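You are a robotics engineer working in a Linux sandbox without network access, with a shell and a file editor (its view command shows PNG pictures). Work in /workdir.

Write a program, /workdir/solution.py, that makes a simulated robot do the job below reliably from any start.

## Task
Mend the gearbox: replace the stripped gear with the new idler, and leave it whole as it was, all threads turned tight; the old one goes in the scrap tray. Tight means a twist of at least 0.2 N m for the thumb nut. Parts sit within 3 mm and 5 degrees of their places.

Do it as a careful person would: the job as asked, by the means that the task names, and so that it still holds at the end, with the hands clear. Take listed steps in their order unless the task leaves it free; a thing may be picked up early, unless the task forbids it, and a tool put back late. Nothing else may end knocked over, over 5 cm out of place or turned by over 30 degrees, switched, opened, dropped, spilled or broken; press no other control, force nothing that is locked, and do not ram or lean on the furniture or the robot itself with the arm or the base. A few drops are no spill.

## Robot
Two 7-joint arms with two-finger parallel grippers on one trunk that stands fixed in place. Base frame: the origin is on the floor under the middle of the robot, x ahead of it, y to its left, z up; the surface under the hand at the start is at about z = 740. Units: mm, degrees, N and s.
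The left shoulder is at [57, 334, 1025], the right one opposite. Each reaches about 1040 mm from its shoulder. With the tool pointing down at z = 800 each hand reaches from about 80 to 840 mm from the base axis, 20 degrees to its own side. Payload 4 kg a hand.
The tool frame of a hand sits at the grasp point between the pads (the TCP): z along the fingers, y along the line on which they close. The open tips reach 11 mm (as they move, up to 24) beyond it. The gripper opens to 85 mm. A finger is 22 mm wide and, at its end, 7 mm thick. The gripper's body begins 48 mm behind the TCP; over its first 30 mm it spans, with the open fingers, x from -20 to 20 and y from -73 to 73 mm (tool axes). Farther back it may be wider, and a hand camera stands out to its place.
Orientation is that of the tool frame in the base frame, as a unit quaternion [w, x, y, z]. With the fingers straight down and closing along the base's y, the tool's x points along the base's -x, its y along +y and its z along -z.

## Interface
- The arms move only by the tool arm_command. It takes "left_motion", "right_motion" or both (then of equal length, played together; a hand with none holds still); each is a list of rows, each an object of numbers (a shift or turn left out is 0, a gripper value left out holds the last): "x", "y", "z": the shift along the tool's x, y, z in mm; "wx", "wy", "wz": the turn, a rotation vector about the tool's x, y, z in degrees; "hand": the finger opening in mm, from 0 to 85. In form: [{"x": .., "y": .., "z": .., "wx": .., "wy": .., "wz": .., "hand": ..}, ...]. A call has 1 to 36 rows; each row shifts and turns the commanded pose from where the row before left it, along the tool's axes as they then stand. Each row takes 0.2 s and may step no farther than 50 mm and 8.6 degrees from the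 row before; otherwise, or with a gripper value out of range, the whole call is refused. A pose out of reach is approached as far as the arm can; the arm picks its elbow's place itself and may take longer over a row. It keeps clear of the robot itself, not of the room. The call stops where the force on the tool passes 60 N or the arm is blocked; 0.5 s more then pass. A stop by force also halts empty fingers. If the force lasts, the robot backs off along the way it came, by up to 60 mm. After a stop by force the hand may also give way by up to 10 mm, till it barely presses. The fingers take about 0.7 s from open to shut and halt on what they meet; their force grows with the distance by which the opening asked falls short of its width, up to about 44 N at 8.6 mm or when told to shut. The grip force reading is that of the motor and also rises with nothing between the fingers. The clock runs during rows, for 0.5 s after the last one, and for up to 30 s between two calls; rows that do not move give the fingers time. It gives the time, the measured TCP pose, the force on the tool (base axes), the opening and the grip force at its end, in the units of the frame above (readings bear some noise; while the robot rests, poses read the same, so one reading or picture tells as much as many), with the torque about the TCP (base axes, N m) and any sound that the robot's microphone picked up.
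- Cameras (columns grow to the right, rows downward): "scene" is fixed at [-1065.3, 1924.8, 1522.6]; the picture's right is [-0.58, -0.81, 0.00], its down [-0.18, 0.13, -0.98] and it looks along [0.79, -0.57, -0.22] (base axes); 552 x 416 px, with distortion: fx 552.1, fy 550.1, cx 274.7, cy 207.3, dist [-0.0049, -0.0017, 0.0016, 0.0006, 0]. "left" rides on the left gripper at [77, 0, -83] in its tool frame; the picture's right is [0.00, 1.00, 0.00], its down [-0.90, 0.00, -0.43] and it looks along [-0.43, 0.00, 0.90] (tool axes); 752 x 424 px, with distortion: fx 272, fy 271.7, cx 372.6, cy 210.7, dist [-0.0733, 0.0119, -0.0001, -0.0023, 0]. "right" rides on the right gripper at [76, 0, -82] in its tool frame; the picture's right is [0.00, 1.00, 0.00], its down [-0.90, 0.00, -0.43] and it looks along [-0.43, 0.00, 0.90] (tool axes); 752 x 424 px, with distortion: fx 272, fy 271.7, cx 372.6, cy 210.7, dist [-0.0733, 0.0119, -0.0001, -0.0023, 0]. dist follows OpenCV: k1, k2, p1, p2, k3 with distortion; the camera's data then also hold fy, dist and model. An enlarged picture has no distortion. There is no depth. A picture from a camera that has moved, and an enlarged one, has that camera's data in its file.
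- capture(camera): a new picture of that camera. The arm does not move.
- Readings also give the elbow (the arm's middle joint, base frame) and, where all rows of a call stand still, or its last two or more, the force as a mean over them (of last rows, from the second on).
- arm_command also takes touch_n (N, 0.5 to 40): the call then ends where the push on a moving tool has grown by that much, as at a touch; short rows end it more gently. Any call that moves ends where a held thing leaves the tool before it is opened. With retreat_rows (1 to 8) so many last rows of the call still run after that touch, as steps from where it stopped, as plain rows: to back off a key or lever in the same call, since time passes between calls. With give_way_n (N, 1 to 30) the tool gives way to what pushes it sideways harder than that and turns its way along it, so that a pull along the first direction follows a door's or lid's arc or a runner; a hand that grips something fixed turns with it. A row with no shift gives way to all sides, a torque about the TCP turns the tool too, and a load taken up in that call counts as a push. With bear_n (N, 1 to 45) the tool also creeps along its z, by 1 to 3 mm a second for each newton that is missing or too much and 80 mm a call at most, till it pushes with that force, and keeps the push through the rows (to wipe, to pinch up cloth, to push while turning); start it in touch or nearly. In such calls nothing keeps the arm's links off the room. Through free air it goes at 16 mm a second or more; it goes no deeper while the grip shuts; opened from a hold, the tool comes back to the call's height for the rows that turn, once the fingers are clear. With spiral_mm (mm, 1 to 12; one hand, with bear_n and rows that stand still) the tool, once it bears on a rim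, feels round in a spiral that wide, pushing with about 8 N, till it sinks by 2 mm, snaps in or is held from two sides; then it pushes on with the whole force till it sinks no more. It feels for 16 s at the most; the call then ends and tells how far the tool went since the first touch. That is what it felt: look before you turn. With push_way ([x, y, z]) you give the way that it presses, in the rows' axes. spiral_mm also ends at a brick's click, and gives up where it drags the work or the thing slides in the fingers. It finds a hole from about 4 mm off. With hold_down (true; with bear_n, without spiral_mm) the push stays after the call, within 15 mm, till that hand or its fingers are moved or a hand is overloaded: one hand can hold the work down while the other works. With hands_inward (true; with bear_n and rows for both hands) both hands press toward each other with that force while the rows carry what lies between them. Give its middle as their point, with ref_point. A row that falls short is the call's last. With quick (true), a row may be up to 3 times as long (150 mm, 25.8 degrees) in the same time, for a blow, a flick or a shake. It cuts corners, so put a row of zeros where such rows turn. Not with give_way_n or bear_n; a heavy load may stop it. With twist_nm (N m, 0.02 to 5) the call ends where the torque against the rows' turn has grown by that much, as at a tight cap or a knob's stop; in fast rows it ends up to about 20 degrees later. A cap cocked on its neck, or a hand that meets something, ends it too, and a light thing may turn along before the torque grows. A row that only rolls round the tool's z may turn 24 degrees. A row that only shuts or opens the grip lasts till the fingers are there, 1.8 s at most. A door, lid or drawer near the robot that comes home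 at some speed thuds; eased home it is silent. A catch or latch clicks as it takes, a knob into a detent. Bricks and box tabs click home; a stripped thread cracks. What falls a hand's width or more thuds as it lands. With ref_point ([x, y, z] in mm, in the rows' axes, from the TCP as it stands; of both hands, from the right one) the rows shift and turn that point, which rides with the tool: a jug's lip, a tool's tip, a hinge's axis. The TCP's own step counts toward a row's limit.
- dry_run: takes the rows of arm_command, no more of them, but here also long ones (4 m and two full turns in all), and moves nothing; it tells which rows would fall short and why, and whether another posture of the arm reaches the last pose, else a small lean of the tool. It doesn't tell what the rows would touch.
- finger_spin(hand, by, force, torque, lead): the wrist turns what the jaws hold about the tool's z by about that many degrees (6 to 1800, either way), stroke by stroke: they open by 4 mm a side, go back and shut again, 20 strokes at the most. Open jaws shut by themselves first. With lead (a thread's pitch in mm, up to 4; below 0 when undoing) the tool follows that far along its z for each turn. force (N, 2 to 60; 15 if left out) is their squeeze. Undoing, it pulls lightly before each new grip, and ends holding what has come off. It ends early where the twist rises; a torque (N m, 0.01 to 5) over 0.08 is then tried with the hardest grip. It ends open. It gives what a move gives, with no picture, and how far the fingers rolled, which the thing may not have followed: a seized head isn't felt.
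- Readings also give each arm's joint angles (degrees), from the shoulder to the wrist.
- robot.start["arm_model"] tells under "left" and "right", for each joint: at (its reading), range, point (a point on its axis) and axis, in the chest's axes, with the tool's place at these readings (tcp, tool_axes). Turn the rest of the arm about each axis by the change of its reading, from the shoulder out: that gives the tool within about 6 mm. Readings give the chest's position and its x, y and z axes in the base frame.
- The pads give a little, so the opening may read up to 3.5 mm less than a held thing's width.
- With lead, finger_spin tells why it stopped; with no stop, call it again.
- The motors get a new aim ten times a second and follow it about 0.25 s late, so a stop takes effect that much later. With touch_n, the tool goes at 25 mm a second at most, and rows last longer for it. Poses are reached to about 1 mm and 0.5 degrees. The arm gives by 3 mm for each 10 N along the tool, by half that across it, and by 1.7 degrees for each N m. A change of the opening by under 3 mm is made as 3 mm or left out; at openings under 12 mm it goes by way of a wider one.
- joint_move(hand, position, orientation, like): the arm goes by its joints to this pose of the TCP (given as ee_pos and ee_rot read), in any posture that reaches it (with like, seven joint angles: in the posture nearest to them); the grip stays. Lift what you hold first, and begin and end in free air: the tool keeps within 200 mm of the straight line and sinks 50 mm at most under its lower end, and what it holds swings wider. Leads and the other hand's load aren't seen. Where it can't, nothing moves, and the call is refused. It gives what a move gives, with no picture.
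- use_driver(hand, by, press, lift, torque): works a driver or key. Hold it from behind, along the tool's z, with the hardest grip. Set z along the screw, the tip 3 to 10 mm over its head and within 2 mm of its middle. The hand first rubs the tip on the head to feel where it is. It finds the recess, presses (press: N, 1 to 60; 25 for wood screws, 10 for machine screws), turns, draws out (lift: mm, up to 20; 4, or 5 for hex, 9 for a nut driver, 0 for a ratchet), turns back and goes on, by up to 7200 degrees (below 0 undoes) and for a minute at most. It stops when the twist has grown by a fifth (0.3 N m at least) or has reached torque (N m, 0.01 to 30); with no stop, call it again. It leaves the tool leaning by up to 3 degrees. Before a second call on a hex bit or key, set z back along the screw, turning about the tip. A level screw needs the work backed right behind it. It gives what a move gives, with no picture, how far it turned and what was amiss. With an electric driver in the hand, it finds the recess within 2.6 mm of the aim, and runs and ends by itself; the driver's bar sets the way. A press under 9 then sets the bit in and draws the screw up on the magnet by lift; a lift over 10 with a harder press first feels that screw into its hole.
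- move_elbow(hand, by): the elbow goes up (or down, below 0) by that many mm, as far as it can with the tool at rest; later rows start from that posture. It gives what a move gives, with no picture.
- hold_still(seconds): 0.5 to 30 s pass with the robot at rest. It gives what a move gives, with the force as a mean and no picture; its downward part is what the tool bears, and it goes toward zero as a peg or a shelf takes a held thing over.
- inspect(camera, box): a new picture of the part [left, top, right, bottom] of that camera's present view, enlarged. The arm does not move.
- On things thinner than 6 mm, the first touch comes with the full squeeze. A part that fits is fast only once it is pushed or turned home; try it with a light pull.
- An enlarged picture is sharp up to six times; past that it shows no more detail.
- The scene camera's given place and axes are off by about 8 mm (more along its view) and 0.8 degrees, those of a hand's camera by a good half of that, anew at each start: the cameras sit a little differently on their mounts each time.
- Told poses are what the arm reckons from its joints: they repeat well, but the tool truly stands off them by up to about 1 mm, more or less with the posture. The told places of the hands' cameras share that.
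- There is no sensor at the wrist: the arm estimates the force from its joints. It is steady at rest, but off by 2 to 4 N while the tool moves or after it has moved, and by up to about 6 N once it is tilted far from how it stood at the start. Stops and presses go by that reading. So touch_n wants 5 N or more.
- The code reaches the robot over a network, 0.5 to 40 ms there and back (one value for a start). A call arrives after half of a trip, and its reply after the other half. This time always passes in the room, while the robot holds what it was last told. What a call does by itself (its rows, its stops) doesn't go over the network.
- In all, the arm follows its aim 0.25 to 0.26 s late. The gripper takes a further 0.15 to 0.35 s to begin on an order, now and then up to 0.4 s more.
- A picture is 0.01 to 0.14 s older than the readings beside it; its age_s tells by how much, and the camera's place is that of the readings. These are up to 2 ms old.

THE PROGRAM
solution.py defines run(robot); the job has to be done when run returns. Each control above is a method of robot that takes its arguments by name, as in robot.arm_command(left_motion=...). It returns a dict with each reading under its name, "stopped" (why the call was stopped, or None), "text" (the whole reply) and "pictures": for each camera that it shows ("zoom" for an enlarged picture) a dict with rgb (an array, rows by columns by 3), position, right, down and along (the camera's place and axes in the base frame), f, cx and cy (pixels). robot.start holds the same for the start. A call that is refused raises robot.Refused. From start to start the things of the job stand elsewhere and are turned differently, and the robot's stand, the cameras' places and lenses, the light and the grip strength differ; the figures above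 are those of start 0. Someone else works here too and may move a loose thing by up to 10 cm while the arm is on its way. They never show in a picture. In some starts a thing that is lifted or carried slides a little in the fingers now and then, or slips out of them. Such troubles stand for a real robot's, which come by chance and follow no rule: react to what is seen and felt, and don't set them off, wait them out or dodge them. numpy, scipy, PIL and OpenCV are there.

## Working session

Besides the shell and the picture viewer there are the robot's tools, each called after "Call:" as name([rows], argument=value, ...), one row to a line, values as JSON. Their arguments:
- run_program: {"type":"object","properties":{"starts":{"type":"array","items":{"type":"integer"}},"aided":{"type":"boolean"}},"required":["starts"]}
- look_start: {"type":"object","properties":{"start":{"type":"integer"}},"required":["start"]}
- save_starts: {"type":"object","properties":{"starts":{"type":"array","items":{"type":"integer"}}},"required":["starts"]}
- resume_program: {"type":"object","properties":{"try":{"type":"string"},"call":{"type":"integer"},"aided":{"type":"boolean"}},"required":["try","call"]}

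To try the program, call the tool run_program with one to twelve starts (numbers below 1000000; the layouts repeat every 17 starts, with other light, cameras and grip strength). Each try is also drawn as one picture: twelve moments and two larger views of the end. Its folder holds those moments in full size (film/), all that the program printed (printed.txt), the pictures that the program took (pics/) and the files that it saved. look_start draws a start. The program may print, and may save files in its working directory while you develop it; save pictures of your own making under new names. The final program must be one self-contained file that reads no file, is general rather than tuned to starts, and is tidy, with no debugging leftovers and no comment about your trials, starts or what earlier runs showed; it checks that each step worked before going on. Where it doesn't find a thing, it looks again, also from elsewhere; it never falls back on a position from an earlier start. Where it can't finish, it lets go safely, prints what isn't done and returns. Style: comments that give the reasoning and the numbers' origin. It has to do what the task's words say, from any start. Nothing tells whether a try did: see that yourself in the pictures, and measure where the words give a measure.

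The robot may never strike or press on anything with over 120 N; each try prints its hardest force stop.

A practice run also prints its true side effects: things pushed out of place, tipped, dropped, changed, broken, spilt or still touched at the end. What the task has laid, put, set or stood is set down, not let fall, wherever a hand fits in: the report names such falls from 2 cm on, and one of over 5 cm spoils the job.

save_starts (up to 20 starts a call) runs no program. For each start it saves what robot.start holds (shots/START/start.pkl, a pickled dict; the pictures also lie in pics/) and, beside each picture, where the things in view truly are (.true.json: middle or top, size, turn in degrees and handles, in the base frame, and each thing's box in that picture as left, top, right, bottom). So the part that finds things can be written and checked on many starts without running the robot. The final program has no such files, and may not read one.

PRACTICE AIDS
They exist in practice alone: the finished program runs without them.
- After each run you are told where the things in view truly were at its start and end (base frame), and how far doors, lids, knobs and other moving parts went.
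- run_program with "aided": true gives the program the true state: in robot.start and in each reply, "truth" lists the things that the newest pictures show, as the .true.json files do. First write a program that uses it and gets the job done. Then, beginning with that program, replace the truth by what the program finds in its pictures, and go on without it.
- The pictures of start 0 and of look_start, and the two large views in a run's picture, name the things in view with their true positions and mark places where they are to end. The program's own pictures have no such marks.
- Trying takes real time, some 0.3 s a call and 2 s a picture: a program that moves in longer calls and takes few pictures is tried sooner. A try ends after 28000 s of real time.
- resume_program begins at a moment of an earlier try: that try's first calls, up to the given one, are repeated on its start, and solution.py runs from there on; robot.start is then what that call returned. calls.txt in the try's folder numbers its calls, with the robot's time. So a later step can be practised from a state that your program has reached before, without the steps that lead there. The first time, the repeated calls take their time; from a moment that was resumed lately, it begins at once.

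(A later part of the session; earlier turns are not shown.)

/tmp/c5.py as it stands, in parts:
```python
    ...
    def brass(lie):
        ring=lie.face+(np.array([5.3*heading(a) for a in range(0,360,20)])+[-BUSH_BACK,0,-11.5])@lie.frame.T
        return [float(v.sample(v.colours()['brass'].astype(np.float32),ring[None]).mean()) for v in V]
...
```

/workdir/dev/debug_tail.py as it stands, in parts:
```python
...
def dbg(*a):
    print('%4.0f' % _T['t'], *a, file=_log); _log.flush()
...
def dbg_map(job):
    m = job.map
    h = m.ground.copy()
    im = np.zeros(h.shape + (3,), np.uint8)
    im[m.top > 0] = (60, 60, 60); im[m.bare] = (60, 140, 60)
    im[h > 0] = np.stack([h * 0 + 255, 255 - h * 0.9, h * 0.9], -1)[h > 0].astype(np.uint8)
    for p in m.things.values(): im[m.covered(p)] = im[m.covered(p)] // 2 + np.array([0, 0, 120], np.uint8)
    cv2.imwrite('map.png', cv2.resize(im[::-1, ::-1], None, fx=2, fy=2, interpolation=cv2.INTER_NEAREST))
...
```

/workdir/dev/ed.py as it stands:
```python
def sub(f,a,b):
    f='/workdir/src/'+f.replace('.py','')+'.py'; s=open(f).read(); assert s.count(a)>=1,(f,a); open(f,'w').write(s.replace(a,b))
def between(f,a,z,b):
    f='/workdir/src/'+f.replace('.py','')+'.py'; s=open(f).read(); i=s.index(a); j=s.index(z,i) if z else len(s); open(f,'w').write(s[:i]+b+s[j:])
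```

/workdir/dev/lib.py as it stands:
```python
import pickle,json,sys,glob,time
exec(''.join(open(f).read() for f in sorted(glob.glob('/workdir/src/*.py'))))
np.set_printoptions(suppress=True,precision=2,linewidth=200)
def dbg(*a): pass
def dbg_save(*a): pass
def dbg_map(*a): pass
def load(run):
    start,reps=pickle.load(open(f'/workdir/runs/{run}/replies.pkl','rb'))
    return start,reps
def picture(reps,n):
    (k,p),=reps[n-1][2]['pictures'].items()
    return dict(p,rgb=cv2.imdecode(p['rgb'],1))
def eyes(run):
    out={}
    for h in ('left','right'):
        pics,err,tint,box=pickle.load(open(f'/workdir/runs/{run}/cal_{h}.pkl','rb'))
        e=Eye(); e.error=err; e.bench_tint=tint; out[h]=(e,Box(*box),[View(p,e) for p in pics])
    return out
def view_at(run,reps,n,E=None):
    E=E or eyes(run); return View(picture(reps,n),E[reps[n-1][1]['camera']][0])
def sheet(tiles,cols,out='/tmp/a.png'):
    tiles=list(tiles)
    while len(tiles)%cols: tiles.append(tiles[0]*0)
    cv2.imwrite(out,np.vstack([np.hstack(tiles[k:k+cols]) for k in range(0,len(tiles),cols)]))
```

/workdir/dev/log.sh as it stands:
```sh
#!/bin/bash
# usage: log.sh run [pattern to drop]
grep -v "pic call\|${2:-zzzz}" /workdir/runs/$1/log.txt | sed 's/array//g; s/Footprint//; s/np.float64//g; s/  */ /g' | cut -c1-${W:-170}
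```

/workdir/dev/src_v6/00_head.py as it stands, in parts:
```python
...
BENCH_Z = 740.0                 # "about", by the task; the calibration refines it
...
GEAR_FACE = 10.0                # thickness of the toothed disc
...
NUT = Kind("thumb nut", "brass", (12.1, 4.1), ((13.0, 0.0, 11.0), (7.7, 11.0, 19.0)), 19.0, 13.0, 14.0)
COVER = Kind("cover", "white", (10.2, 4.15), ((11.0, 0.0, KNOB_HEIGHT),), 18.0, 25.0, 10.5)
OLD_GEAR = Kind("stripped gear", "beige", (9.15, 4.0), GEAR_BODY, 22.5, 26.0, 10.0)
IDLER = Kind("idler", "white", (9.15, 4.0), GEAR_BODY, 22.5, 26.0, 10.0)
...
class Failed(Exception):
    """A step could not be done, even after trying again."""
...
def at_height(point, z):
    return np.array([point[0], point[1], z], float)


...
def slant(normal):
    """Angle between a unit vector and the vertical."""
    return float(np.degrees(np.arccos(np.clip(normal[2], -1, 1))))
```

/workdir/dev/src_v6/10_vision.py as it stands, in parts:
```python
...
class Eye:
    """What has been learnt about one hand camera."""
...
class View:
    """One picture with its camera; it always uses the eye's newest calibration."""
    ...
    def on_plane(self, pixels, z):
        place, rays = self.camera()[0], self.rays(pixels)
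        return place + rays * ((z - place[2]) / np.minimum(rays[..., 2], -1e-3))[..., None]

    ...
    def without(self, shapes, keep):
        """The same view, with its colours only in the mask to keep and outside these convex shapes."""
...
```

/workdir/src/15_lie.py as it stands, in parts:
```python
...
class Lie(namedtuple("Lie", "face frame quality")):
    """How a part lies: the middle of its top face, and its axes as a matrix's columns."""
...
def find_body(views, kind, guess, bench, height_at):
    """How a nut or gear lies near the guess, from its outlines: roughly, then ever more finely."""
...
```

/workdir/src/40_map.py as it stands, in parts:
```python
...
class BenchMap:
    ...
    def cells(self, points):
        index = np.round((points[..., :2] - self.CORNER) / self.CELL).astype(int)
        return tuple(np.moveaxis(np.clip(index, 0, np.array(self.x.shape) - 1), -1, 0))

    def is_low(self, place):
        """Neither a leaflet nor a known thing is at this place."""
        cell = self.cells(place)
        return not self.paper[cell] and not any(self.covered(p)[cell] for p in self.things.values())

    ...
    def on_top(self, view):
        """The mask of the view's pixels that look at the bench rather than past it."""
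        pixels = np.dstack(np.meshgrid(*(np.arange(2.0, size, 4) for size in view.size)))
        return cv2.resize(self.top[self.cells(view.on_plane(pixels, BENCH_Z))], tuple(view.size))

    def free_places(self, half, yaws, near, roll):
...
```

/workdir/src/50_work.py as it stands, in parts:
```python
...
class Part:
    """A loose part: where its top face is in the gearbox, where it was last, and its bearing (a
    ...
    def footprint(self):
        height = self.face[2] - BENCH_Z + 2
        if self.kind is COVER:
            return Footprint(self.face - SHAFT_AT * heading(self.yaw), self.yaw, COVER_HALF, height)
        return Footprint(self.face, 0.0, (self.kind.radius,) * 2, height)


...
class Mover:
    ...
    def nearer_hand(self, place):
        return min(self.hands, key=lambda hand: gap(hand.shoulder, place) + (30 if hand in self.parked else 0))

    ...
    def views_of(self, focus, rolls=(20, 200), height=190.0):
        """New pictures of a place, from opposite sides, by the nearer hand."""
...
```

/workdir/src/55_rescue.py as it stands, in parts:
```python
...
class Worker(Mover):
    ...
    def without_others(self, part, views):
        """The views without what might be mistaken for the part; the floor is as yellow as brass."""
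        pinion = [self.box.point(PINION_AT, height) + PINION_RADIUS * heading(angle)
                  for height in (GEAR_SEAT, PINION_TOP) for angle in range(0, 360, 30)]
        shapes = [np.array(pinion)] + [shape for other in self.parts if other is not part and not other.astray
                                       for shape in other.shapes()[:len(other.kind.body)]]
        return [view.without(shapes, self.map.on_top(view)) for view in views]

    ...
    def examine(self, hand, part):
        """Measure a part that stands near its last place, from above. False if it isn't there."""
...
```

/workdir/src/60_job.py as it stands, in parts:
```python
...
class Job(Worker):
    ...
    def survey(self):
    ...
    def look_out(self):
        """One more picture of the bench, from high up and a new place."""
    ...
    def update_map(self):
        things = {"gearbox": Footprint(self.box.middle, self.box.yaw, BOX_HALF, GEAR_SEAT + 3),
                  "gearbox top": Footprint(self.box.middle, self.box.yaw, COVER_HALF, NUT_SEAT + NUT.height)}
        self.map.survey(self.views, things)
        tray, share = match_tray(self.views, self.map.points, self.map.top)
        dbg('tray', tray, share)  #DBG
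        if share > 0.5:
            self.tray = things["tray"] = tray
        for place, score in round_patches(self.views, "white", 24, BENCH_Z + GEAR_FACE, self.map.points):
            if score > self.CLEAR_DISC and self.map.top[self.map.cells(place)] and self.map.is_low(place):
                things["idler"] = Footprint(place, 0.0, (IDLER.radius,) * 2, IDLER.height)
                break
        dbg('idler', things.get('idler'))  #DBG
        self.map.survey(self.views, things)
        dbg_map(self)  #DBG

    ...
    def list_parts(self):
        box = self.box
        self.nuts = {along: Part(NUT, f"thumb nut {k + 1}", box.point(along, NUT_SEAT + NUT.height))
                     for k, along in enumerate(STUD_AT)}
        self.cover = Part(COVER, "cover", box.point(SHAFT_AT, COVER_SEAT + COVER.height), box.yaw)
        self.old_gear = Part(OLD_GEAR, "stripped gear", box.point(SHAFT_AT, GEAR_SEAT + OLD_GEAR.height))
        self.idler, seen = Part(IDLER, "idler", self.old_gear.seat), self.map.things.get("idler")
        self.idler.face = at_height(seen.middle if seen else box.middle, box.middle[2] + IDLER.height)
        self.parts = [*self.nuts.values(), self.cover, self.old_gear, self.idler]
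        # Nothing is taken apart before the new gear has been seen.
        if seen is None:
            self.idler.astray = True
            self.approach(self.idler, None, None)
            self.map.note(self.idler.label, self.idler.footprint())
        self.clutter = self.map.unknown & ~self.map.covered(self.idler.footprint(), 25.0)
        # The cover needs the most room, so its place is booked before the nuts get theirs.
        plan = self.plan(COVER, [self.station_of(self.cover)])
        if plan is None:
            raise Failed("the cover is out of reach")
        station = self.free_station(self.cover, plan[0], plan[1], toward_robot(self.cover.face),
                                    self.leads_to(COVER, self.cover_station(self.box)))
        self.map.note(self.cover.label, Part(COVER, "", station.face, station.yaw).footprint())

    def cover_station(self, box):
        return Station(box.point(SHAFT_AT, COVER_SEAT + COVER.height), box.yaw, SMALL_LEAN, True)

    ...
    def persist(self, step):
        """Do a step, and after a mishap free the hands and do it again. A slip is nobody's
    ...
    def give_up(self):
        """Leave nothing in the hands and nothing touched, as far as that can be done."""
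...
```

Call:
run_program(starts=[1010,1011,3017,3035,3068,3070], aided=true)

```text
start 1010: the program ran to its end; ended at 155 s after 74 calls; force stops 0; side effects: none; picture: runs/035_start1010/film.png
truly, at the start (base frame, mm): output gear middle [630.0, -122.0, 778.0], turned -90.0 degrees; idler middle [542.0, -158.0, 751.0], turned 67.0 degrees; gearbox cover middle [630.0, -85.0, 799.0], turned -90.0 degrees; thumb nut middle [630.0, -1.0, 805.0], turned -90.0 degrees; thumb nut middle [630.0, -169.0, 805.0], turned -90.0 degrees; stripped gear middle [630.0, -71.0, 778.0], turned -83.0 degrees; steer scrap top [730.0, -25.0, 744.0], turned -73.0 degrees; drive shoe middle [570.0, 285.0, 759.0], turned -90.0 degrees; sampler barrel middle [655.0, 255.0, 780.0], turned -90.0 degrees
truly, at the end (base frame, mm): output gear middle [630.0, -122.0, 778.0], turned -90.0 degrees; idler middle [542.0, -158.0, 751.0], turned 67.0 degrees; gearbox cover middle [630.0, -85.0, 799.0], turned -90.0 degrees; thumb nut middle [630.0, -1.0, 805.0], turned -90.0 degrees; thumb nut middle [630.0, -169.0, 805.0], turned -90.0 degrees; stripped gear middle [630.0, -71.0, 778.0], turned -83.0 degrees; steer scrap top [730.0, -25.0, 744.0], turned -73.0 degrees; scrap tray middle [730.0, -25.0, 752.0], turned -73.0 degrees; leaflet middle [925.0, -127.0, 873.0], turned -85.0 degrees; drive shoe middle [570.0, 285.0, 759.0], turned -90.0 degrees; sampler barrel middle [655.0, 255.0, 780.0], turned -90.0 degrees
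Trying again: the right camera couldn't be calibrated on the gearbox.
surveyed Box(middle=array([631.12, -84.54, 740.3 ]), yaw=89.7253364201943) [ 542.41 -157.52  762.8 ]
time 155.4 calls 74 cpu 17

start 1011: the program ran to its end; ended at 187 s after 92 calls; force stops 0; side effects: none; picture: runs/035_start1011/film.png
truly, at the start (base frame, mm): output gear middle [578.0, 70.0, 778.0], turned 180.0 degrees; idler middle [837.0, 10.0, 751.0], turned 63.0 degrees; gearbox cover middle [615.0, 70.0, 799.0], turned 180.0 degrees; thumb nut middle [699.0, 70.0, 805.0], turned -180.0 degrees; thumb nut middle [531.0, 70.0, 805.0], turned -180.0 degrees; stripped gear middle [629.0, 70.0, 778.0], turned -173.0 degrees; steer scrap top [611.0, -28.0, 744.0], turned -167.0 degrees; leaflet middle [624.0, -260.0, 873.0], turned 178.0 degrees; scrap tray middle [611.0, -28.0, 752.0], turned -167.0 degrees
truly, at the end (base frame, mm): output gear middle [578.0, 70.0, 778.0], turned 180.0 degrees; idler middle [719.0, -116.0, 751.0], turned 7.0 degrees; gearbox cover middle [615.0, 70.0, 799.0], turned 180.0 degrees; thumb nut middle [699.0, 70.0, 805.0], turned -180.0 degrees; thumb nut middle [531.0, 70.0, 805.0], turned -180.0 degrees; stripped gear middle [629.0, 70.0, 778.0], turned -173.0 degrees; steer scrap top [611.0, -28.0, 744.0], turned -167.0 degrees; scrap tray middle [611.0, -28.0, 752.0], turned -167.0 degrees; leaflet middle [624.0, -260.0, 873.0], turned 178.0 degrees; sampler barrel middle [955.0, 45.0, 780.0], turned 180.0 degrees; drive shoe middle [985.0, 130.0, 759.0], turned -180.0 degrees; leaflet middle [1145.0, -219.0, 873.0], turned -180.0 degrees
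Trying again: the right camera couldn't be calibrated on the gearbox.
surveyed Box(middle=array([615.12,  69.88, 740.7 ]), yaw=0.09565271435503901) [ 719.6  -115.35  763.2 ]
time 186.8 calls 92 cpu 22

start 3017: the program ran to its end; ended at 264 s after 131 calls; force stops 0; side effects: none; picture: runs/035_start3017/film.png
truly, at the start (base frame, mm): output gear middle [578.0, 70.0, 778.0], turned -180.0 degrees; idler middle [837.0, 10.0, 751.0], turned 63.0 degrees; gearbox cover middle [615.0, 70.0, 799.0], turned -180.0 degrees; thumb nut middle [699.0, 70.0, 805.0], turned -180.0 degrees; thumb nut middle [531.0, 70.0, 805.0], turned -180.0 degrees; stripped gear middle [628.0, 70.0, 778.0], turned -172.0 degrees; steer scrap top [611.0, -28.0, 744.0], turned -167.0 degrees; leaflet middle [624.0, -259.0, 873.0], turned 178.0 degrees; scrap tray middle [611.0, -28.0, 752.0], turned -167.0 degrees
truly, at the end (base frame, mm): output gear middle [578.0, 70.0, 778.0], turned -180.0 degrees; idler middle [733.0, -117.0, 751.0], turned 15.0 degrees; gearbox cover middle [615.0, 70.0, 799.0], turned -180.0 degrees; thumb nut middle [699.0, 70.0, 805.0], turned -180.0 degrees; thumb nut middle [531.0, 70.0, 805.0], turned -180.0 degrees; stripped gear middle [628.0, 70.0, 778.0], turned -172.0 degrees; steer scrap top [611.0, -28.0, 744.0], turned -167.0 degrees; scrap tray middle [611.0, -28.0, 752.0], turned -167.0 degrees; leaflet middle [624.0, -259.0, 873.0], turned 178.0 degrees; sampler barrel middle [955.0, 45.0, 780.0], turned -180.0 degrees; drive shoe middle [985.0, 130.0, 759.0], turned -180.0 degrees; leaflet middle [1145.0, -218.0, 873.0], turned -180.0 degrees
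Trying again: the left camera couldn't be calibrated on the gearbox.
surveyed Box(middle=array([615.27,  69.71, 740.18]), yaw=-0.1625057190136035) [ 732.77 -116.87  762.68]
time 263.8 calls 131 cpu 29

start 3035: the program ran to its end; ended at 405 s after 180 calls; force stops 0; side effects: none; picture: runs/035_start3035/film.png
truly, at the start (base frame, mm): output gear middle [630.0, -122.0, 778.0], turned -90.0 degrees; idler middle [741.0, 28.0, 751.0], turned -137.0 degrees; gearbox cover middle [630.0, -85.0, 799.0], turned -90.0 degrees; thumb nut middle [630.0, -1.0, 805.0], turned -90.0 degrees; thumb nut middle [630.0, -169.0, 805.0], turned -90.0 degrees; stripped gear middle [630.0, -72.0, 778.0], turned -83.0 degrees; steer scrap top [640.0, -305.0, 744.0], turned -90.0 degrees; scrap tray middle [640.0, -305.0, 752.0], turned -90.0 degrees; drive shoe middle [570.0, 285.0, 759.0], turned -90.0 degrees; sampler barrel middle [655.0, 255.0, 780.0], turned -90.0 degrees
truly, at the end (base frame, mm): output gear middle [630.0, -122.0, 778.0], turned -90.0 degrees; idler middle [708.0, 100.0, 751.0], turned -141.0 degrees; gearbox cover middle [630.0, -85.0, 799.0], turned -90.0 degrees; thumb nut middle [630.0, -1.0, 805.0], turned -90.0 degrees; thumb nut middle [630.0, -169.0, 805.0], turned -90.0 degrees; stripped gear middle [630.0, -72.0, 778.0], turned -83.0 degrees; steer scrap top [640.0, -305.0, 744.0], turned -90.0 degrees; sampler barrel middle [655.0, 255.0, 780.0], turned -90.0 degrees; drive shoe middle [570.0, 285.0, 759.0], turned -90.0 degrees; leaflet middle [922.0, -67.0, 873.0], turned -90.0 degrees; leaflet middle [919.0, 445.0, 873.0], turned -90.0 degrees; scrap tray middle [640.0, -305.0, 752.0], turned -90.0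 degrees
Trying again: the right camera couldn't be calibrated on the gearbox.
surveyed Box(middle=array([630.  , -85.63, 740.62]), yaw=89.9694835875783) [708.35 100.06 763.29]
time 405.0 calls 180 cpu 38

start 3068: the program ran to its end; ended at 222 s after 107 calls; force stops 0; side effects: none; picture: runs/035_start3068/film.png
truly, at the start (base frame, mm): output gear middle [578.0, 70.0, 778.0], turned -180.0 degrees; idler middle [837.0, 10.0, 751.0], turned 63.0 degrees; gearbox cover middle [615.0, 70.0, 799.0], turned -180.0 degrees; thumb nut middle [699.0, 70.0, 805.0], turned -180.0 degrees; thumb nut middle [531.0, 70.0, 805.0], turned -180.0 degrees; stripped gear middle [628.0, 70.0, 778.0], turned -172.0 degrees; steer scrap top [611.0, -28.0, 744.0], turned -167.0 degrees; leaflet middle [624.0, -259.0, 873.0], turned 178.0 degrees; scrap tray middle [611.0, -28.0, 752.0], turned -167.0 degrees
truly, at the end (base frame, mm): output gear middle [578.0, 70.0, 778.0], turned -180.0 degrees; idler middle [732.0, -115.0, 751.0], turned 27.0 degrees; gearbox cover middle [615.0, 70.0, 799.0], turned -180.0 degrees; thumb nut middle [699.0, 70.0, 805.0], turned -180.0 degrees; thumb nut middle [531.0, 70.0, 805.0], turned -180.0 degrees; stripped gear middle [628.0, 70.0, 778.0], turned -172.0 degrees; steer scrap top [611.0, -28.0, 744.0], turned -167.0 degrees; scrap tray middle [611.0, -28.0, 752.0], turned -167.0 degrees; leaflet middle [624.0, -259.0, 873.0], turned 178.0 degrees; sampler barrel middle [955.0, 45.0, 780.0], turned -180.0 degrees; drive shoe middle [985.0, 130.0, 759.0], turned -180.0 degrees; leaflet middle [1145.0, -218.0, 873.0], turned -180.0 degrees
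Trying again: the right camera couldn't be calibrated on the gearbox.
surveyed Box(middle=array([614.67,  69.8 , 741.25]), yaw=-0.018728123344450127) [ 731.16 -113.95  763.75]
time 222.2 calls 107 cpu 23

start 3070: the program ran to its end; ended at 204 s after 105 calls; force stops 0; side effects: none; picture: runs/035_start3070/film.png
truly, at the start (base frame, mm): output gear middle [680.0, 78.0, 778.0], turned -90.0 degrees; idler middle [766.0, 289.0, 751.0], turned 171.0 degrees; gearbox cover middle [680.0, 115.0, 799.0], turned -90.0 degrees; thumb nut middle [680.0, 199.0, 805.0], turned -90.0 degrees; thumb nut middle [680.0, 31.0, 805.0], turned -90.0 degrees; stripped gear middle [680.0, 128.0, 778.0], turned -83.0 degrees; steer scrap top [690.0, -105.0, 744.0], turned -90.0 degrees; drive shoe middle [620.0, 485.0, 759.0], turned -90.0 degrees; sampler barrel middle [705.0, 455.0, 780.0], turned -90.0 degrees; scrap tray middle [690.0, -105.0, 752.0], turned -90.0 degrees
truly, at the end (base frame, mm): output gear middle [680.0, 78.0, 778.0], turned -90.0 degrees; idler middle [745.0, 364.0, 751.0], turned -166.0 degrees; gearbox cover middle [680.0, 115.0, 799.0], turned -90.0 degrees; thumb nut middle [680.0, 199.0, 805.0], turned -90.0 degrees; thumb nut middle [680.0, 31.0, 805.0], turned -90.0 degrees; stripped gear middle [680.0, 128.0, 778.0], turned -83.0 degrees; steer scrap top [690.0, -105.0, 744.0], turned -90.0 degrees; sampler barrel middle [705.0, 455.0, 780.0], turned -90.0 degrees; drive shoe middle [620.0, 485.0, 759.0], turned -90.0 degrees; leaflet middle [969.0, 645.0, 873.0], turned -90.0 degrees; leaflet middle [997.0, 63.0, 873.0], turned -100.0 degrees
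Trying again: the right camera couldn't be calibrated on the gearbox.
surveyed Box(middle=array([679.77, 114.77, 739.9 ]), yaw=89.72264208009447) [744.76 364.51 762.4 ]
time 204.3 calls 105 cpu 23
```

```bash
cd /workdir && W=190 dev/log.sh 035_start3035 "travel\|sides\|tray" | head -60; echo; W=190 dev/log.sh 035_start1011 "travel\|sides\|tray" | head -40;  W=170 dev/log.sh 035_start1010 | head -14
```

```text
 19 gearbox Box(middle=([ 632., -256., 740.]), yaw=-84.0) 4.5
 19 idler None
 26 idler None
 43 calibrated right [ 3.23 4.5 9.99 -0.34 0.05 -0. ] Box(middle=([ 642.04, -252.77, 740.91]), yaw=-82.31627040075239) 6 [0. 0. 0.1 0.1]
 56 calibrated right [ 3.14 4.24 10.13 -0.41 0.11 -0.2 ] Box(middle=([ 678.74, -238.45, 741.06]), yaw=-54.84016068727465) 11 [0. 0. 0.1 0.1 0. 0. ]
 64 MISHAP the right camera couldn't be calibrated on the gearbox
 66 gearbox Box(middle=([632., -94., 740.]), yaw=88.0) 5.154431343078613
 66 idler None
 75 idler None
 91 calibrated right [ 3.32 4.63 9.14 -0.34 0.06 -0.24] Box(middle=([629.88, -84.36, 740.79]), yaw=89.87495599735085) 6 [0.1 0.1 0.1 0.1 0.1 0. 0.2 0.1 0.2 0.2 0.2 0.3 0.1 0.1 0.2]
 103 idler None
 120 calibrated left [ 3.88 -1.53 -1.38 -0.09 0.49 0.31] Box(middle=([630.05, -85.61, 740.7 ]), yaw=89.99635000564437) 6 [0.2 0. 0.2 0.2 0.2 0.7 0.1 0.3 0.4 0.5 0.5 0.1 0.3 0.3]
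 120 idler None
 139 candidates idler [(0.83, ([735., 22.])), (0.66, ([605., -98.])), (0.62, ([655., -98.])), (0.59, ([605., -42.])), (0.52, ([655., -42.]))]
 150 LIE 0 idler [779.8 7.2 827. ] slant 107 az 12 q 0.52 | err [ 39. -21. 76.] tilt 0
 150 hold cost 12.2 right handle 1 to 90 lean 34 from yaw -1 [ 28.86 -13.35 0. ] open 64.0 covered 10.0
 162 rescue idler [ 0.72 -0.23 0.26] w 0.0
 175 LIE 1 idler [809.7 -31.4 769.9] slant 66 az -176 q 0.82 | err [ 69. -59. 19.] tilt 0
 175 hold cost 7.1 right handle 0 to 0 lean -48 from yaw 4 [ 0. -17.5 0. ] open 31.9 covered 8.3
 191 rescue idler [-0.05 1.05 0.51] w 0.0
 204 LIE 2 idler [806.5 -41. 769.6] slant 74 az -173 q 0.68 | err [ 66. -69. 19.] tilt 0
 204 hold cost 8.3 left handle 0 to 0 lean 28 from yaw 167 [-31.32 39.2 0. ] open 31.9 covered 7.1
 228 rescue idler [-0.09 0.33 0.06] w 0.0
 253 LIE 3 idler [816.5 -50.4 767.8] slant 90 az 10 q 0.63 | err [ 76. -78. 17.] tilt 0
 253 hold cost 37.3 right handle 1 to None lean -20 from yaw -180 [ 0. 20. 0.] open 64.9 covered 10.0
 268 rescue idler [-0.95 -0.31 4.33] w 0.0
 283 LIE 4 idler [824.3 -53.9 767.8] slant 90 az 5 q 0.63 | err [ 83. -82. 17.] tilt 0
 283 hold cost 40.7 right handle 1 to 90 lean -20 from yaw -175 [-0. 20. 0.] open 64.0 covered 10.0
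 298 rescue idler [ 0.44 -0.33 0.96] w 0.0
 312 LIE 5 idler [ 841.4 -117.2 765.1] slant 111 az 1 q 0.78 | err [ 100. -145. 14.] tilt 0
 321 candidates idler [(0.86, ([735., 22.])), (0.5, ([838., -52.])), (0.45, ([592., -95.])), (0.44, ([655., -98.])), (0.41, ([655., -42.]))]
 331 LIE 6 idler [740.5 27.9 751. ] slant 1 az -53 q 0.74 | err [-0. -0. 0.] tilt 0
 340 candidates idler [(0.97, ([735., 25.])), (0.58, ([638., -5.])), (0.48, ([ 658., -102.])), (0.44, ([598., -28.])), (0.42, ([652., 312.]))]
 351 LIE 7 idler [740.5 27.9 751. ] slant 1 az -53 q 0.74 | err [-0. -0. 0.] tilt 0
 359 candidates idler [(0.97, ([735., 25.])), (0.57, ([638., -2.])), (0.48, ([ 658., -102.])), (0.45, ([575., 295.])), (0.43, ([598., -28.]))]
 370 LIE 8 idler [740.4 28. 752.5] slant 4 az 5 q 0.74 | err [-1. 0. 2.] tilt 0
 370 hold cost 1.4 right handle 0 to 0 lean -20 from yaw -146 [-2.1 16.41 0. ] open 31.8 covered 7.7
 384 rescue idler [-0.71 0.08 -0.5 ] w 20.0
 390 set down idler [708. 100. 763.29] above 1.1 True
 405 examine idler (([708.73, 100.06, 762.63]), ([ 1.03, -0.35, -0.66]), 'yaw 9.2', 'q 0.78')

 2 gearbox Box(middle=([479., 125., 740.]), yaw=132.0) 4.5
 2 idler None
 8 idler None
 24 calibrated right [ 1.89 0.53 9.68 -0.1 0.04 0. ] Box(middle=([502.45, 149.56, 741.45]), yaw=109.64925307899952) 6 [0. 0.2]
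 37 calibrated right [ 2.47 1.14 9.53 -0.09 -0.15 0.06] Box(middle=([528.16, 155.07, 742.29]), yaw=91.58459407353443) 11 [0.1 0.2 0.1 0.3 0.1 0.1]
 47 MISHAP the right camera couldn't be calibrated on the gearbox
 49 gearbox Box(middle=([617., 68., 740.]), yaw=0.0) 3.7085883617401123
 57 gearbox Box(middle=([614., 74., 740.]), yaw=0.0) 3.767352819442749
 63 gearbox Box(middle=([617., 68., 740.]), yaw=0.0) 4.069868087768555
 63 idler None
 71 idler None
 88 calibrated right [ 3.58 1.56 8.69 0.04 -0.52 -0.22] Box(middle=([615.18, 70.75, 740.24]), yaw=0.04541617303842009) 6 [0.1 0.1 0.1 0.1 0.1 0.1 0.1 0.2 0.2 0.1 0.2 0. 0.3 0.1 0.1 0. ]
 100 idler None
 117 calibrated left [-1.29 -2.11 7.9 0.23 -0.12 -0.09] Box(middle=([615.12, 69.88, 740.7 ]), yaw=0.09565171571027738) 6 [0.3 0.1 0.4 0.3 0.3 0.4 0.1 0.1 0.2 0.3 0.3 0.3 0.3 0.4 0.2 0.5 0.2]
 117 idler None
 131 candidates idler [(0.7, ([825., 12.])), (0.64, ([540., 88.])), (0.64, ([538., 50.])), (0.58, ([692., 90.])), (0.57, ([690., 52.]))]
 142 LIE 0 idler [836.7 10.6 755.3] slant 12 az -19 q 0.50 | err [-0. 1. 4.] tilt 0
 142 hold cost 2.8 left handle 0 to 0 lean -48 from yaw 147 [ 3.3 36.36 0. ] open 32.0 covered 8.3
 157 rescue idler [-0.6 -0.32 -0.31] w 20.0
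 170 set down idler [ 720. -116. 763.2] above 6.6 True
 187 examine idler (([ 719.57, -115.74, 762.48]), ([-0.36, 0.79, -0.72]), 'yaw 7.2', 'q 0.79')
 19 gearbox Box(middle=([584., 437., 740.]), yaw=124.0) 4.5
 19 tray (middle=([736., -20., 740.]), yaw=102, half=(55.0, 45.0), height=25.0) 0.9903696775436401
 19 idler None
 25 travel left [ 420. 500. 1070.] yaw 55 [0. 0. 0.] top 799 stretch 534 bend 79 [ 1. 80. 150.] off 0.9 
 30 travel right [464.81 215.72 870. ] yaw 43 [0. 0. 0.] top 859 stretch 702 bend 82 [ 27. 84. 160.] off 1.8 
 34 travel right [506.55 193.19 870. ] yaw -50 [ 0. 20. 0.] top 776 stretch 696 bend 77 [ 3. 77. 84.] off 0.2 
 36 travel right [506.55 193.19 870. ] yaw -50 [0. 0. 0.] top 787 stretch 710 bend 84 [14. 84. 76.] off 1.2 
 38 travel right [442.94 195.18 870. ] yaw -136 [0. 0. 0.] top 787 stretch 673 bend 75 [ 0. 75. -10.] off 1.0 
 41 travel right [444.93 258.79 870. ] yaw -223 [0. 0. 0.] top 774 stretch 725 bend 90 [-13. 90. -96.] off 0.5 
 43 travel right [430.76 227.39 870. ] yaw -179 [0. 0. 0.] top 774 stretch 692 bend 79 [ -6. 79. -52.] off 0.6 
 46 travel right [516.25 237.07 870. ] yaw -94 [ 0. 15. 0.] top 801 stretch 684 bend 65 [ 2. 64. 37.] off 0.9 
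 48 travel right [474.34 181.01 870. ] yaw -94 [0. 0. 0.] top 801 stretch 681 bend 76 [ 7. 76. 32.] off 1.3 
 51 travel right [490.73 225.52 870. ] yaw -3 [0. 0. 0.] top 774 stretch 725 bend 89 [ 20. 90. 120.] off 1.4 
 53 travel right [528.59 292.32 870. ] yaw 43 [ 0. -20. 0.] top 861 stretch 694 bend 58 [ 31. 61. 157.] off 1.3 
```

```bash
cd /workdir && python3 - <<'E'
exec(open('dev/ed.py').read())
between('60_job','''        for place, score in round_patches(self.views, "white", 24''','''        dbg_map(self)''','''            self.map.survey(self.views, things)
''')
between('60_job','''        self.idler, seen = Part(IDLER''','''        self.clutter = ''','''        self.idler = Part(IDLER, "idler", self.old_gear.seat)
        self.parts = [*self.nuts.values(), self.cover, self.old_gear, self.idler]
        self.find_idler()
        self.map.survey(self.views, {**self.map.things, self.idler.label: self.idler.footprint()})
''')
sub('60_job','''    def cover_station(self, box):''','''    def find_idler(self):
        """Nothing is taken apart before the new gear has been seen. Unless it is plain from afar,
        the likeliest white discs are looked at closely for its hub and teeth."""
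        while True:
            discs = [(place, score) for place, score
                     in round_patches(self.views, "white", 24, BENCH_Z + GEAR_FACE, self.map.points)
                     if self.map.top[self.map.cells(place)] and self.map.is_low(place)]
            dbg('idler', discs[:3])  #DBG
            for place, score in discs[:3]:
                hand = self.nearer_hand(place)
                self.idler.face = at_height(place, hand.bench + IDLER.height)
                if score > self.CLEAR_DISC or (self.views_of(place, (20,), 130.0) and self.examine(hand, self.idler)):
                    return
            if not self.lookouts:
                raise Failed("the new idler is not to be seen")
            self.look_out()
            self.update_map()

    def cover_station(self, box):''')
E
sed -n '/def update_map/,/def calibrate/p;/def list_parts/,/def find_idler/p' src/60_job.py
cat > dev/survey_test.py <<'E'


def _run(robot):
    """Test only: no white disc is plain, and the false ones come first."""
    global round_patches
    real = round_patches
    Job.CLEAR_DISC = 2.0
    job = Job(robot)
    def fake(*a):
        found = [(p, s) for p, s in real(*a) if job.map.top[job.map.cells(p)] and job.map.is_low(p)]
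        return found[:3][::-1]
    round_patches = fake
    try:
        job.persist(job.survey)
        print('surveyed', job.box, job.idler.face)
    except Failed as f:
        print('FAILED', f); job.give_up()
E
python3 dev/build.py dev/survey_test.py
```

```text
    def update_map(self):
        things = {"gearbox": Footprint(self.box.middle, self.box.yaw, BOX_HALF, GEAR_SEAT + 3),
                  "gearbox top": Footprint(self.box.middle, self.box.yaw, COVER_HALF, NUT_SEAT + NUT.height)}
        self.map.survey(self.views, things)
        tray, share = match_tray(self.views, self.map.points, self.map.top)
        dbg('tray', tray, share)  #DBG
        if share > 0.5:
            self.tray = things["tray"] = tray
            self.map.survey(self.views, things)
        dbg_map(self)  #DBG

    def calibrate(self, hand):
    def list_parts(self):
        box = self.box
        self.nuts = {along: Part(NUT, f"thumb nut {k + 1}", box.point(along, NUT_SEAT + NUT.height))
                     for k, along in enumerate(STUD_AT)}
        self.cover = Part(COVER, "cover", box.point(SHAFT_AT, COVER_SEAT + COVER.height), box.yaw)
        self.old_gear = Part(OLD_GEAR, "stripped gear", box.point(SHAFT_AT, GEAR_SEAT + OLD_GEAR.height))
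        self.idler = Part(IDLER, "idler", self.old_gear.seat)
        self.parts = [*self.nuts.values(), self.cover, self.old_gear, self.idler]
        self.find_idler()
        self.map.survey(self.views, {**self.map.things, self.idler.label: self.idler.footprint()})
        self.clutter = self.map.unknown & ~self.map.covered(self.idler.footprint(), 25.0)
        # The cover needs the most room, so its place is booked before the nuts get theirs.
        plan = self.plan(COVER, [self.station_of(self.cover)])
        if plan is None:
            raise Failed("the cover is out of reach")
        station = self.free_station(self.cover, plan[0], plan[1], toward_robot(self.cover.face),
                                    self.leads_to(COVER, self.cover_station(self.box)))
        self.map.note(self.cover.label, Part(COVER, "", station.face, station.yaw).footprint())

    def find_idler(self):
2331 lines
```

Call:
run_program(starts=[1011,3035,3051,3027,3012,3000], aided=true)

```text
start 1011: the program ran to its end; ended at 89 s after 45 calls; force stops 0; side effects: none; picture: runs/036_start1011/film.png
truly, at the start (base frame, mm): output gear middle [578.0, 70.0, 778.0], turned 180.0 degrees; idler middle [837.0, 10.0, 751.0], turned 63.0 degrees; gearbox cover middle [615.0, 70.0, 799.0], turned 180.0 degrees; thumb nut middle [699.0, 70.0, 805.0], turned -180.0 degrees; thumb nut middle [531.0, 70.0, 805.0], turned -180.0 degrees; stripped gear middle [629.0, 70.0, 778.0], turned -173.0 degrees; steer scrap top [611.0, -28.0, 744.0], turned -167.0 degrees; leaflet middle [624.0, -260.0, 873.0], turned 178.0 degrees; scrap tray middle [611.0, -28.0, 752.0], turned -167.0 degrees
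truly, at the end (base frame, mm): output gear middle [578.0, 70.0, 778.0], turned 180.0 degrees; idler middle [837.0, 10.0, 751.0], turned 63.0 degrees; gearbox cover middle [615.0, 70.0, 799.0], turned 180.0 degrees; thumb nut middle [699.0, 70.0, 805.0], turned -180.0 degrees; thumb nut middle [531.0, 70.0, 805.0], turned -180.0 degrees; stripped gear middle [629.0, 70.0, 778.0], turned -173.0 degrees; steer scrap top [611.0, -28.0, 744.0], turned -167.0 degrees; scrap tray middle [611.0, -28.0, 752.0], turned -167.0 degrees; leaflet middle [624.0, -260.0, 873.0], turned 178.0 degrees; sampler barrel middle [955.0, 45.0, 780.0], turned 180.0 degrees; drive shoe middle [985.0, 130.0, 759.0], turned -180.0 degrees
surveyed Box(middle=array([615.1 ,  70.01, 740.06]), yaw=0.2889708781014562) [838.86  10.01 762.5 ]
time 89.1 calls 45 cpu 13

start 3035: the program ran to its end; ended at 102 s after 45 calls; force stops 0; side effects: none; picture: runs/036_start3035/film.png
truly, at the start (base frame, mm): output gear middle [630.0, -122.0, 778.0], turned -90.0 degrees; idler middle [741.0, 28.0, 751.0], turned -137.0 degrees; gearbox cover middle [630.0, -85.0, 799.0], turned -90.0 degrees; thumb nut middle [630.0, -1.0, 805.0], turned -90.0 degrees; thumb nut middle [630.0, -169.0, 805.0], turned -90.0 degrees; stripped gear middle [630.0, -72.0, 778.0], turned -83.0 degrees; steer scrap top [640.0, -305.0, 744.0], turned -90.0 degrees; scrap tray middle [640.0, -305.0, 752.0], turned -90.0 degrees; drive shoe middle [570.0, 285.0, 759.0], turned -90.0 degrees; sampler barrel middle [655.0, 255.0, 780.0], turned -90.0 degrees
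truly, at the end (base frame, mm): output gear middle [630.0, -122.0, 778.0], turned -90.0 degrees; idler middle [741.0, 28.0, 751.0], turned -137.0 degrees; gearbox cover middle [630.0, -85.0, 799.0], turned -90.0 degrees; thumb nut middle [630.0, -1.0, 805.0], turned -90.0 degrees; thumb nut middle [630.0, -169.0, 805.0], turned -90.0 degrees; stripped gear middle [630.0, -72.0, 778.0], turned -83.0 degrees; steer scrap top [640.0, -305.0, 744.0], turned -90.0 degrees; sampler barrel middle [655.0, 255.0, 780.0], turned -90.0 degrees; leaflet middle [901.0, -69.0, 873.0], turned -89.0 degrees; drive shoe middle [570.0, 285.0, 759.0], turned -90.0 degrees; scrap tray middle [640.0, -305.0, 752.0], turned -90.0 degrees; leaflet middle [919.0, 445.0, 873.0], turned -90.0 degrees
surveyed Box(middle=array([630.01, -85.7 , 740.56]), yaw=89.90376913384131) [740.42  27.67 763.06]
time 102.0 calls 45 cpu 11

start 3051: the program ran to its end; ended at 74 s after 41 calls; force stops 0; side effects: none; picture: runs/036_start3051/film.png
truly, at the start (base frame, mm): output gear middle [578.0, 70.0, 778.0], turned 180.0 degrees; idler middle [837.0, 10.0, 751.0], turned 63.0 degrees; gearbox cover middle [615.0, 70.0, 799.0], turned 180.0 degrees; thumb nut middle [699.0, 70.0, 805.0], turned -180.0 degrees; thumb nut middle [531.0, 70.0, 805.0], turned -180.0 degrees; stripped gear middle [629.0, 70.0, 778.0], turned -173.0 degrees; steer scrap top [611.0, -28.0, 744.0], turned -167.0 degrees; leaflet middle [624.0, -260.0, 873.0], turned 178.0 degrees; scrap tray middle [611.0, -28.0, 752.0], turned -167.0 degrees
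truly, at the end (base frame, mm): output gear middle [578.0, 70.0, 778.0], turned 180.0 degrees; idler middle [837.0, 10.0, 751.0], turned 63.0 degrees; gearbox cover middle [615.0, 70.0, 799.0], turned 180.0 degrees; thumb nut middle [699.0, 70.0, 805.0], turned -180.0 degrees; stripped gear middle [629.0, 70.0, 778.0], turned -173.0 degrees; steer scrap top [611.0, -28.0, 744.0], turned -167.0 degrees; scrap tray middle [611.0, -28.0, 752.0], turned -167.0 degrees; sampler barrel middle [955.0, 45.0, 780.0], turned 180.0 degrees; drive shoe middle [985.0, 130.0, 759.0], turned -180.0 degrees; leaflet middle [624.0, -260.0, 873.0], turned 178.0 degrees
surveyed Box(middle=array([615.53,  70.01, 739.92]), yaw=0.16114788785136977) [838.33  10.95 762.42]
time 74.1 calls 41 cpu 10

start 3027: the program ran to its end; ended at 89 s after 41 calls; force stops 0; side effects: none; picture: runs/036_start3027/film.png
truly, at the start (base frame, mm): output gear middle [630.0, -72.0, 778.0], turned -90.0 degrees; idler middle [724.0, 110.0, 751.0], turned -145.0 degrees; gearbox cover middle [630.0, -35.0, 799.0], turned -90.0 degrees; thumb nut middle [630.0, 49.0, 805.0], turned -90.0 degrees; thumb nut middle [630.0, -119.0, 805.0], turned -90.0 degrees; stripped gear middle [630.0, -22.0, 778.0], turned -83.0 degrees; steer scrap top [640.0, -255.0, 744.0], turned -90.0 degrees; scrap tray middle [640.0, -255.0, 752.0], turned -90.0 degrees; drive shoe middle [570.0, 335.0, 759.0], turned -90.0 degrees; sampler barrel middle [655.0, 305.0, 780.0], turned -90.0 degrees
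truly, at the end (base frame, mm): output gear middle [630.0, -72.0, 778.0], turned -90.0 degrees; idler middle [724.0, 110.0, 751.0], turned -145.0 degrees; gearbox cover middle [630.0, -35.0, 799.0], turned -90.0 degrees; thumb nut middle [630.0, 49.0, 805.0], turned -90.0 degrees; thumb nut middle [630.0, -119.0, 805.0], turned -90.0 degrees; stripped gear middle [630.0, -22.0, 778.0], turned -83.0 degrees; steer scrap top [640.0, -255.0, 744.0], turned -90.0 degrees; sampler barrel middle [655.0, 305.0, 780.0], turned -90.0 degrees; drive shoe middle [570.0, 335.0, 759.0], turned -90.0 degrees; leaflet middle [921.0, -68.0, 873.0], turned -85.0 degrees; scrap tray middle [640.0, -255.0, 752.0], turned -90.0 degrees; leaflet middle [919.0, 495.0, 873.0], turned -90.0 degrees
surveyed Box(middle=array([630.16, -35.45, 739.98]), yaw=90.03170473283933) [724.2  110.49 762.48]
time 89.3 calls 41 cpu 10

start 3012: the program ran to its end; ended at 83 s after 44 calls; force stops 0; side effects: none; picture: runs/036_start3012/film.png
truly, at the start (base frame, mm): output gear middle [680.0, 28.0, 778.0], turned -90.0 degrees; idler middle [584.0, 131.0, 751.0], turned -134.0 degrees; gearbox cover middle [680.0, 65.0, 799.0], turned -90.0 degrees; thumb nut middle [680.0, 149.0, 805.0], turned -90.0 degrees; thumb nut middle [680.0, -19.0, 805.0], turned -90.0 degrees; stripped gear middle [680.0, 78.0, 778.0], turned -83.0 degrees; steer scrap top [690.0, -155.0, 744.0], turned -90.0 degrees; drive shoe middle [620.0, 435.0, 759.0], turned -90.0 degrees; sampler barrel middle [705.0, 405.0, 780.0], turned -90.0 degrees; scrap tray middle [690.0, -155.0, 752.0], turned -90.0 degrees
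truly, at the end (base frame, mm): output gear middle [680.0, 28.0, 778.0], turned -90.0 degrees; idler middle [584.0, 131.0, 751.0], turned -134.0 degrees; gearbox cover middle [680.0, 65.0, 799.0], turned -90.0 degrees; thumb nut middle [680.0, 149.0, 805.0], turned -90.0 degrees; thumb nut middle [680.0, -19.0, 805.0], turned -90.0 degrees; stripped gear middle [680.0, 78.0, 778.0], turned -83.0 degrees; steer scrap top [690.0, -155.0, 744.0], turned -90.0 degrees; leaflet middle [906.0, 87.0, 873.0], turned -97.0 degrees; sampler barrel middle [705.0, 405.0, 780.0], turned -90.0 degrees; scrap tray middle [690.0, -155.0, 752.0], turned -90.0 degrees; drive shoe middle [620.0, 435.0, 759.0], turned -90.0 degrees
surveyed Box(middle=array([680.11,  64.13, 740.57]), yaw=90.22373005950958) [584.07 130.28 763.07]
time 83.0 calls 44 cpu 10

start 3000: the program ran to its end; ended at 68 s after 39 calls; force stops 0; side effects: none; picture: runs/036_start3000/film.png
truly, at the start (base frame, mm): output gear middle [578.0, 70.0, 778.0], turned 180.0 degrees; idler middle [837.0, 10.0, 751.0], turned 63.0 degrees; gearbox cover middle [615.0, 70.0, 799.0], turned 180.0 degrees; thumb nut middle [699.0, 70.0, 805.0], turned -180.0 degrees; thumb nut middle [531.0, 70.0, 805.0], turned -180.0 degrees; stripped gear middle [629.0, 70.0, 778.0], turned -173.0 degrees; steer scrap top [611.0, -28.0, 744.0], turned -167.0 degrees; leaflet middle [624.0, -260.0, 873.0], turned 178.0 degrees; scrap tray middle [611.0, -28.0, 752.0], turned -167.0 degrees
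truly, at the end (base frame, mm): output gear middle [578.0, 70.0, 778.0], turned 180.0 degrees; idler middle [837.0, 10.0, 751.0], turned 63.0 degrees; gearbox cover middle [615.0, 70.0, 799.0], turned 180.0 degrees; thumb nut middle [699.0, 70.0, 805.0], turned -180.0 degrees; thumb nut middle [531.0, 70.0, 805.0], turned -180.0 degrees; stripped gear middle [629.0, 70.0, 778.0], turned -173.0 degrees; steer scrap top [611.0, -28.0, 744.0], turned -167.0 degrees; scrap tray middle [611.0, -28.0, 752.0], turned -167.0 degrees; leaflet middle [624.0, -260.0, 873.0], turned 178.0 degrees; sampler barrel middle [955.0, 45.0, 780.0], turned 180.0 degrees; drive shoe middle [985.0, 130.0, 759.0], turned -180.0 degrees
surveyed Box(middle=array([615.22,  69.96, 739.96]), yaw=0.11978062987057003) [840.14   9.46 762.32]
time 68.2 calls 39 cpu 9
```

```bash
cd /workdir && python3 - <<'E'
exec(open('dev/ed.py').read())
sub('40_map','''        """The mask of the view's pixels that look at the bench rather than past it."""
        pixels = np.dstack(np.meshgrid(*(np.arange(2.0, size, 4) for size in view.size)))
        return cv2.resize(self.top[self.cells(view.on_plane(pixels, BENCH_Z))], tuple(view.size))
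''','''        """The mask of the view's pixels that look at the bench, not past it or at a leaflet."""
        pixels = np.dstack(np.meshgrid(*(np.arange(2.0, size, 4) for size in view.size)))
        return cv2.resize((self.top & ~self.paper)[self.cells(view.on_plane(pixels, BENCH_Z))], tuple(view.size))
''')
sub('55_rescue','''        """The views without what might be mistaken for the part; the floor is as yellow as brass."""''',
'''        """The views without what might be mistaken for the part; the floor is as yellow as brass,
        and the leaflets are as white as the idler."""''')
E
cat > /tmp/k1.py <<'E'
exec(open('/workdir/dev/lib.py').read())
import re
class R: pass
run=sys.argv[1]
st,reps=load(run); r=R(); r.start=st
E=eyes(run); J=Job(r)
log=open(f'/workdir/runs/{run}/log.txt').read()
log=re.split('===== take the first|candidates',log)[0]
calls=[int(x) for x in re.findall(r'pic call (\d+) capture',log)]
J.views=[View(st['pictures'][h],E[h][0]) for h in E]+[view_at(run,reps,n,E) for n in calls]
J.box=E['left'][1]; J.update_map()
print((J.map.top&~J.map.paper).dtype)
tiles=[]
for L in pickle.load(open(f'/workdir/runs/{run}/lies.pkl','rb')):
    e=Eye(); e.error=L['err']; e.bench_tint=L['tint']
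    views=[View(dict(p,rgb=cv2.imdecode(p['rgb'],1)),e) for p in L['pics']]
    kind={k.name:k for k in (NUT,IDLER,OLD_GEAR,COVER)}[L['kind']]
    if kind is COVER: continue
    vs=[v.without(L['wipe'],J.map.on_top(v)) for v in views]
    lie=find_body(vs,kind,L['guess'],L['bench'],J.map.height_at)
    old=Lie(*L['lie'])
    print(kind.name,'old',old.face.round(),'%.0f %.2f'%(slant(old.axis),old.quality),'new',lie.face.round(),'%.0f %.2f'%(slant(lie.axis),lie.quality))
    if len(tiles)<9:
        for v in views[:3]:
            im=v.rgb[...,::-1].copy(); im[J.map.on_top(v)==0]//=2; tiles.append(cv2.resize(im,(480,270)))
sheet(tiles,3)
E
OMP_NUM_THREADS=1 python3 /tmp/k1.py 035_start3035
```

```text
uint8
idler old [790.   9. 824.] 107 0.52 new [741.  28. 762.] 1 0.74
idler old [799. -32. 775.] 66 0.82 new [741.  28. 763.] 0 0.72
idler old [796. -42. 773.] 74 0.68 new [745.  26. 768.] 8 0.45
idler old [828. -48. 768.] 90 0.63 new [853.  -6. 860.] 28 -0.01
idler old [836. -53. 768.] 90 0.63 new [884. -12. 857.] 33 -0.00
idler old [ 852. -117.  761.] 111 0.78 new [892. -12. 857.] 37 -0.00
idler old [741.  28. 762.] 1 0.74 new [741.  28. 762.] 1 0.74
idler old [741.  28. 762.] 1 0.74 new [741.  28. 762.] 1 0.74
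idler old [741.  28. 764.] 4 0.74 new [741.  28. 764.] 4 0.74
```

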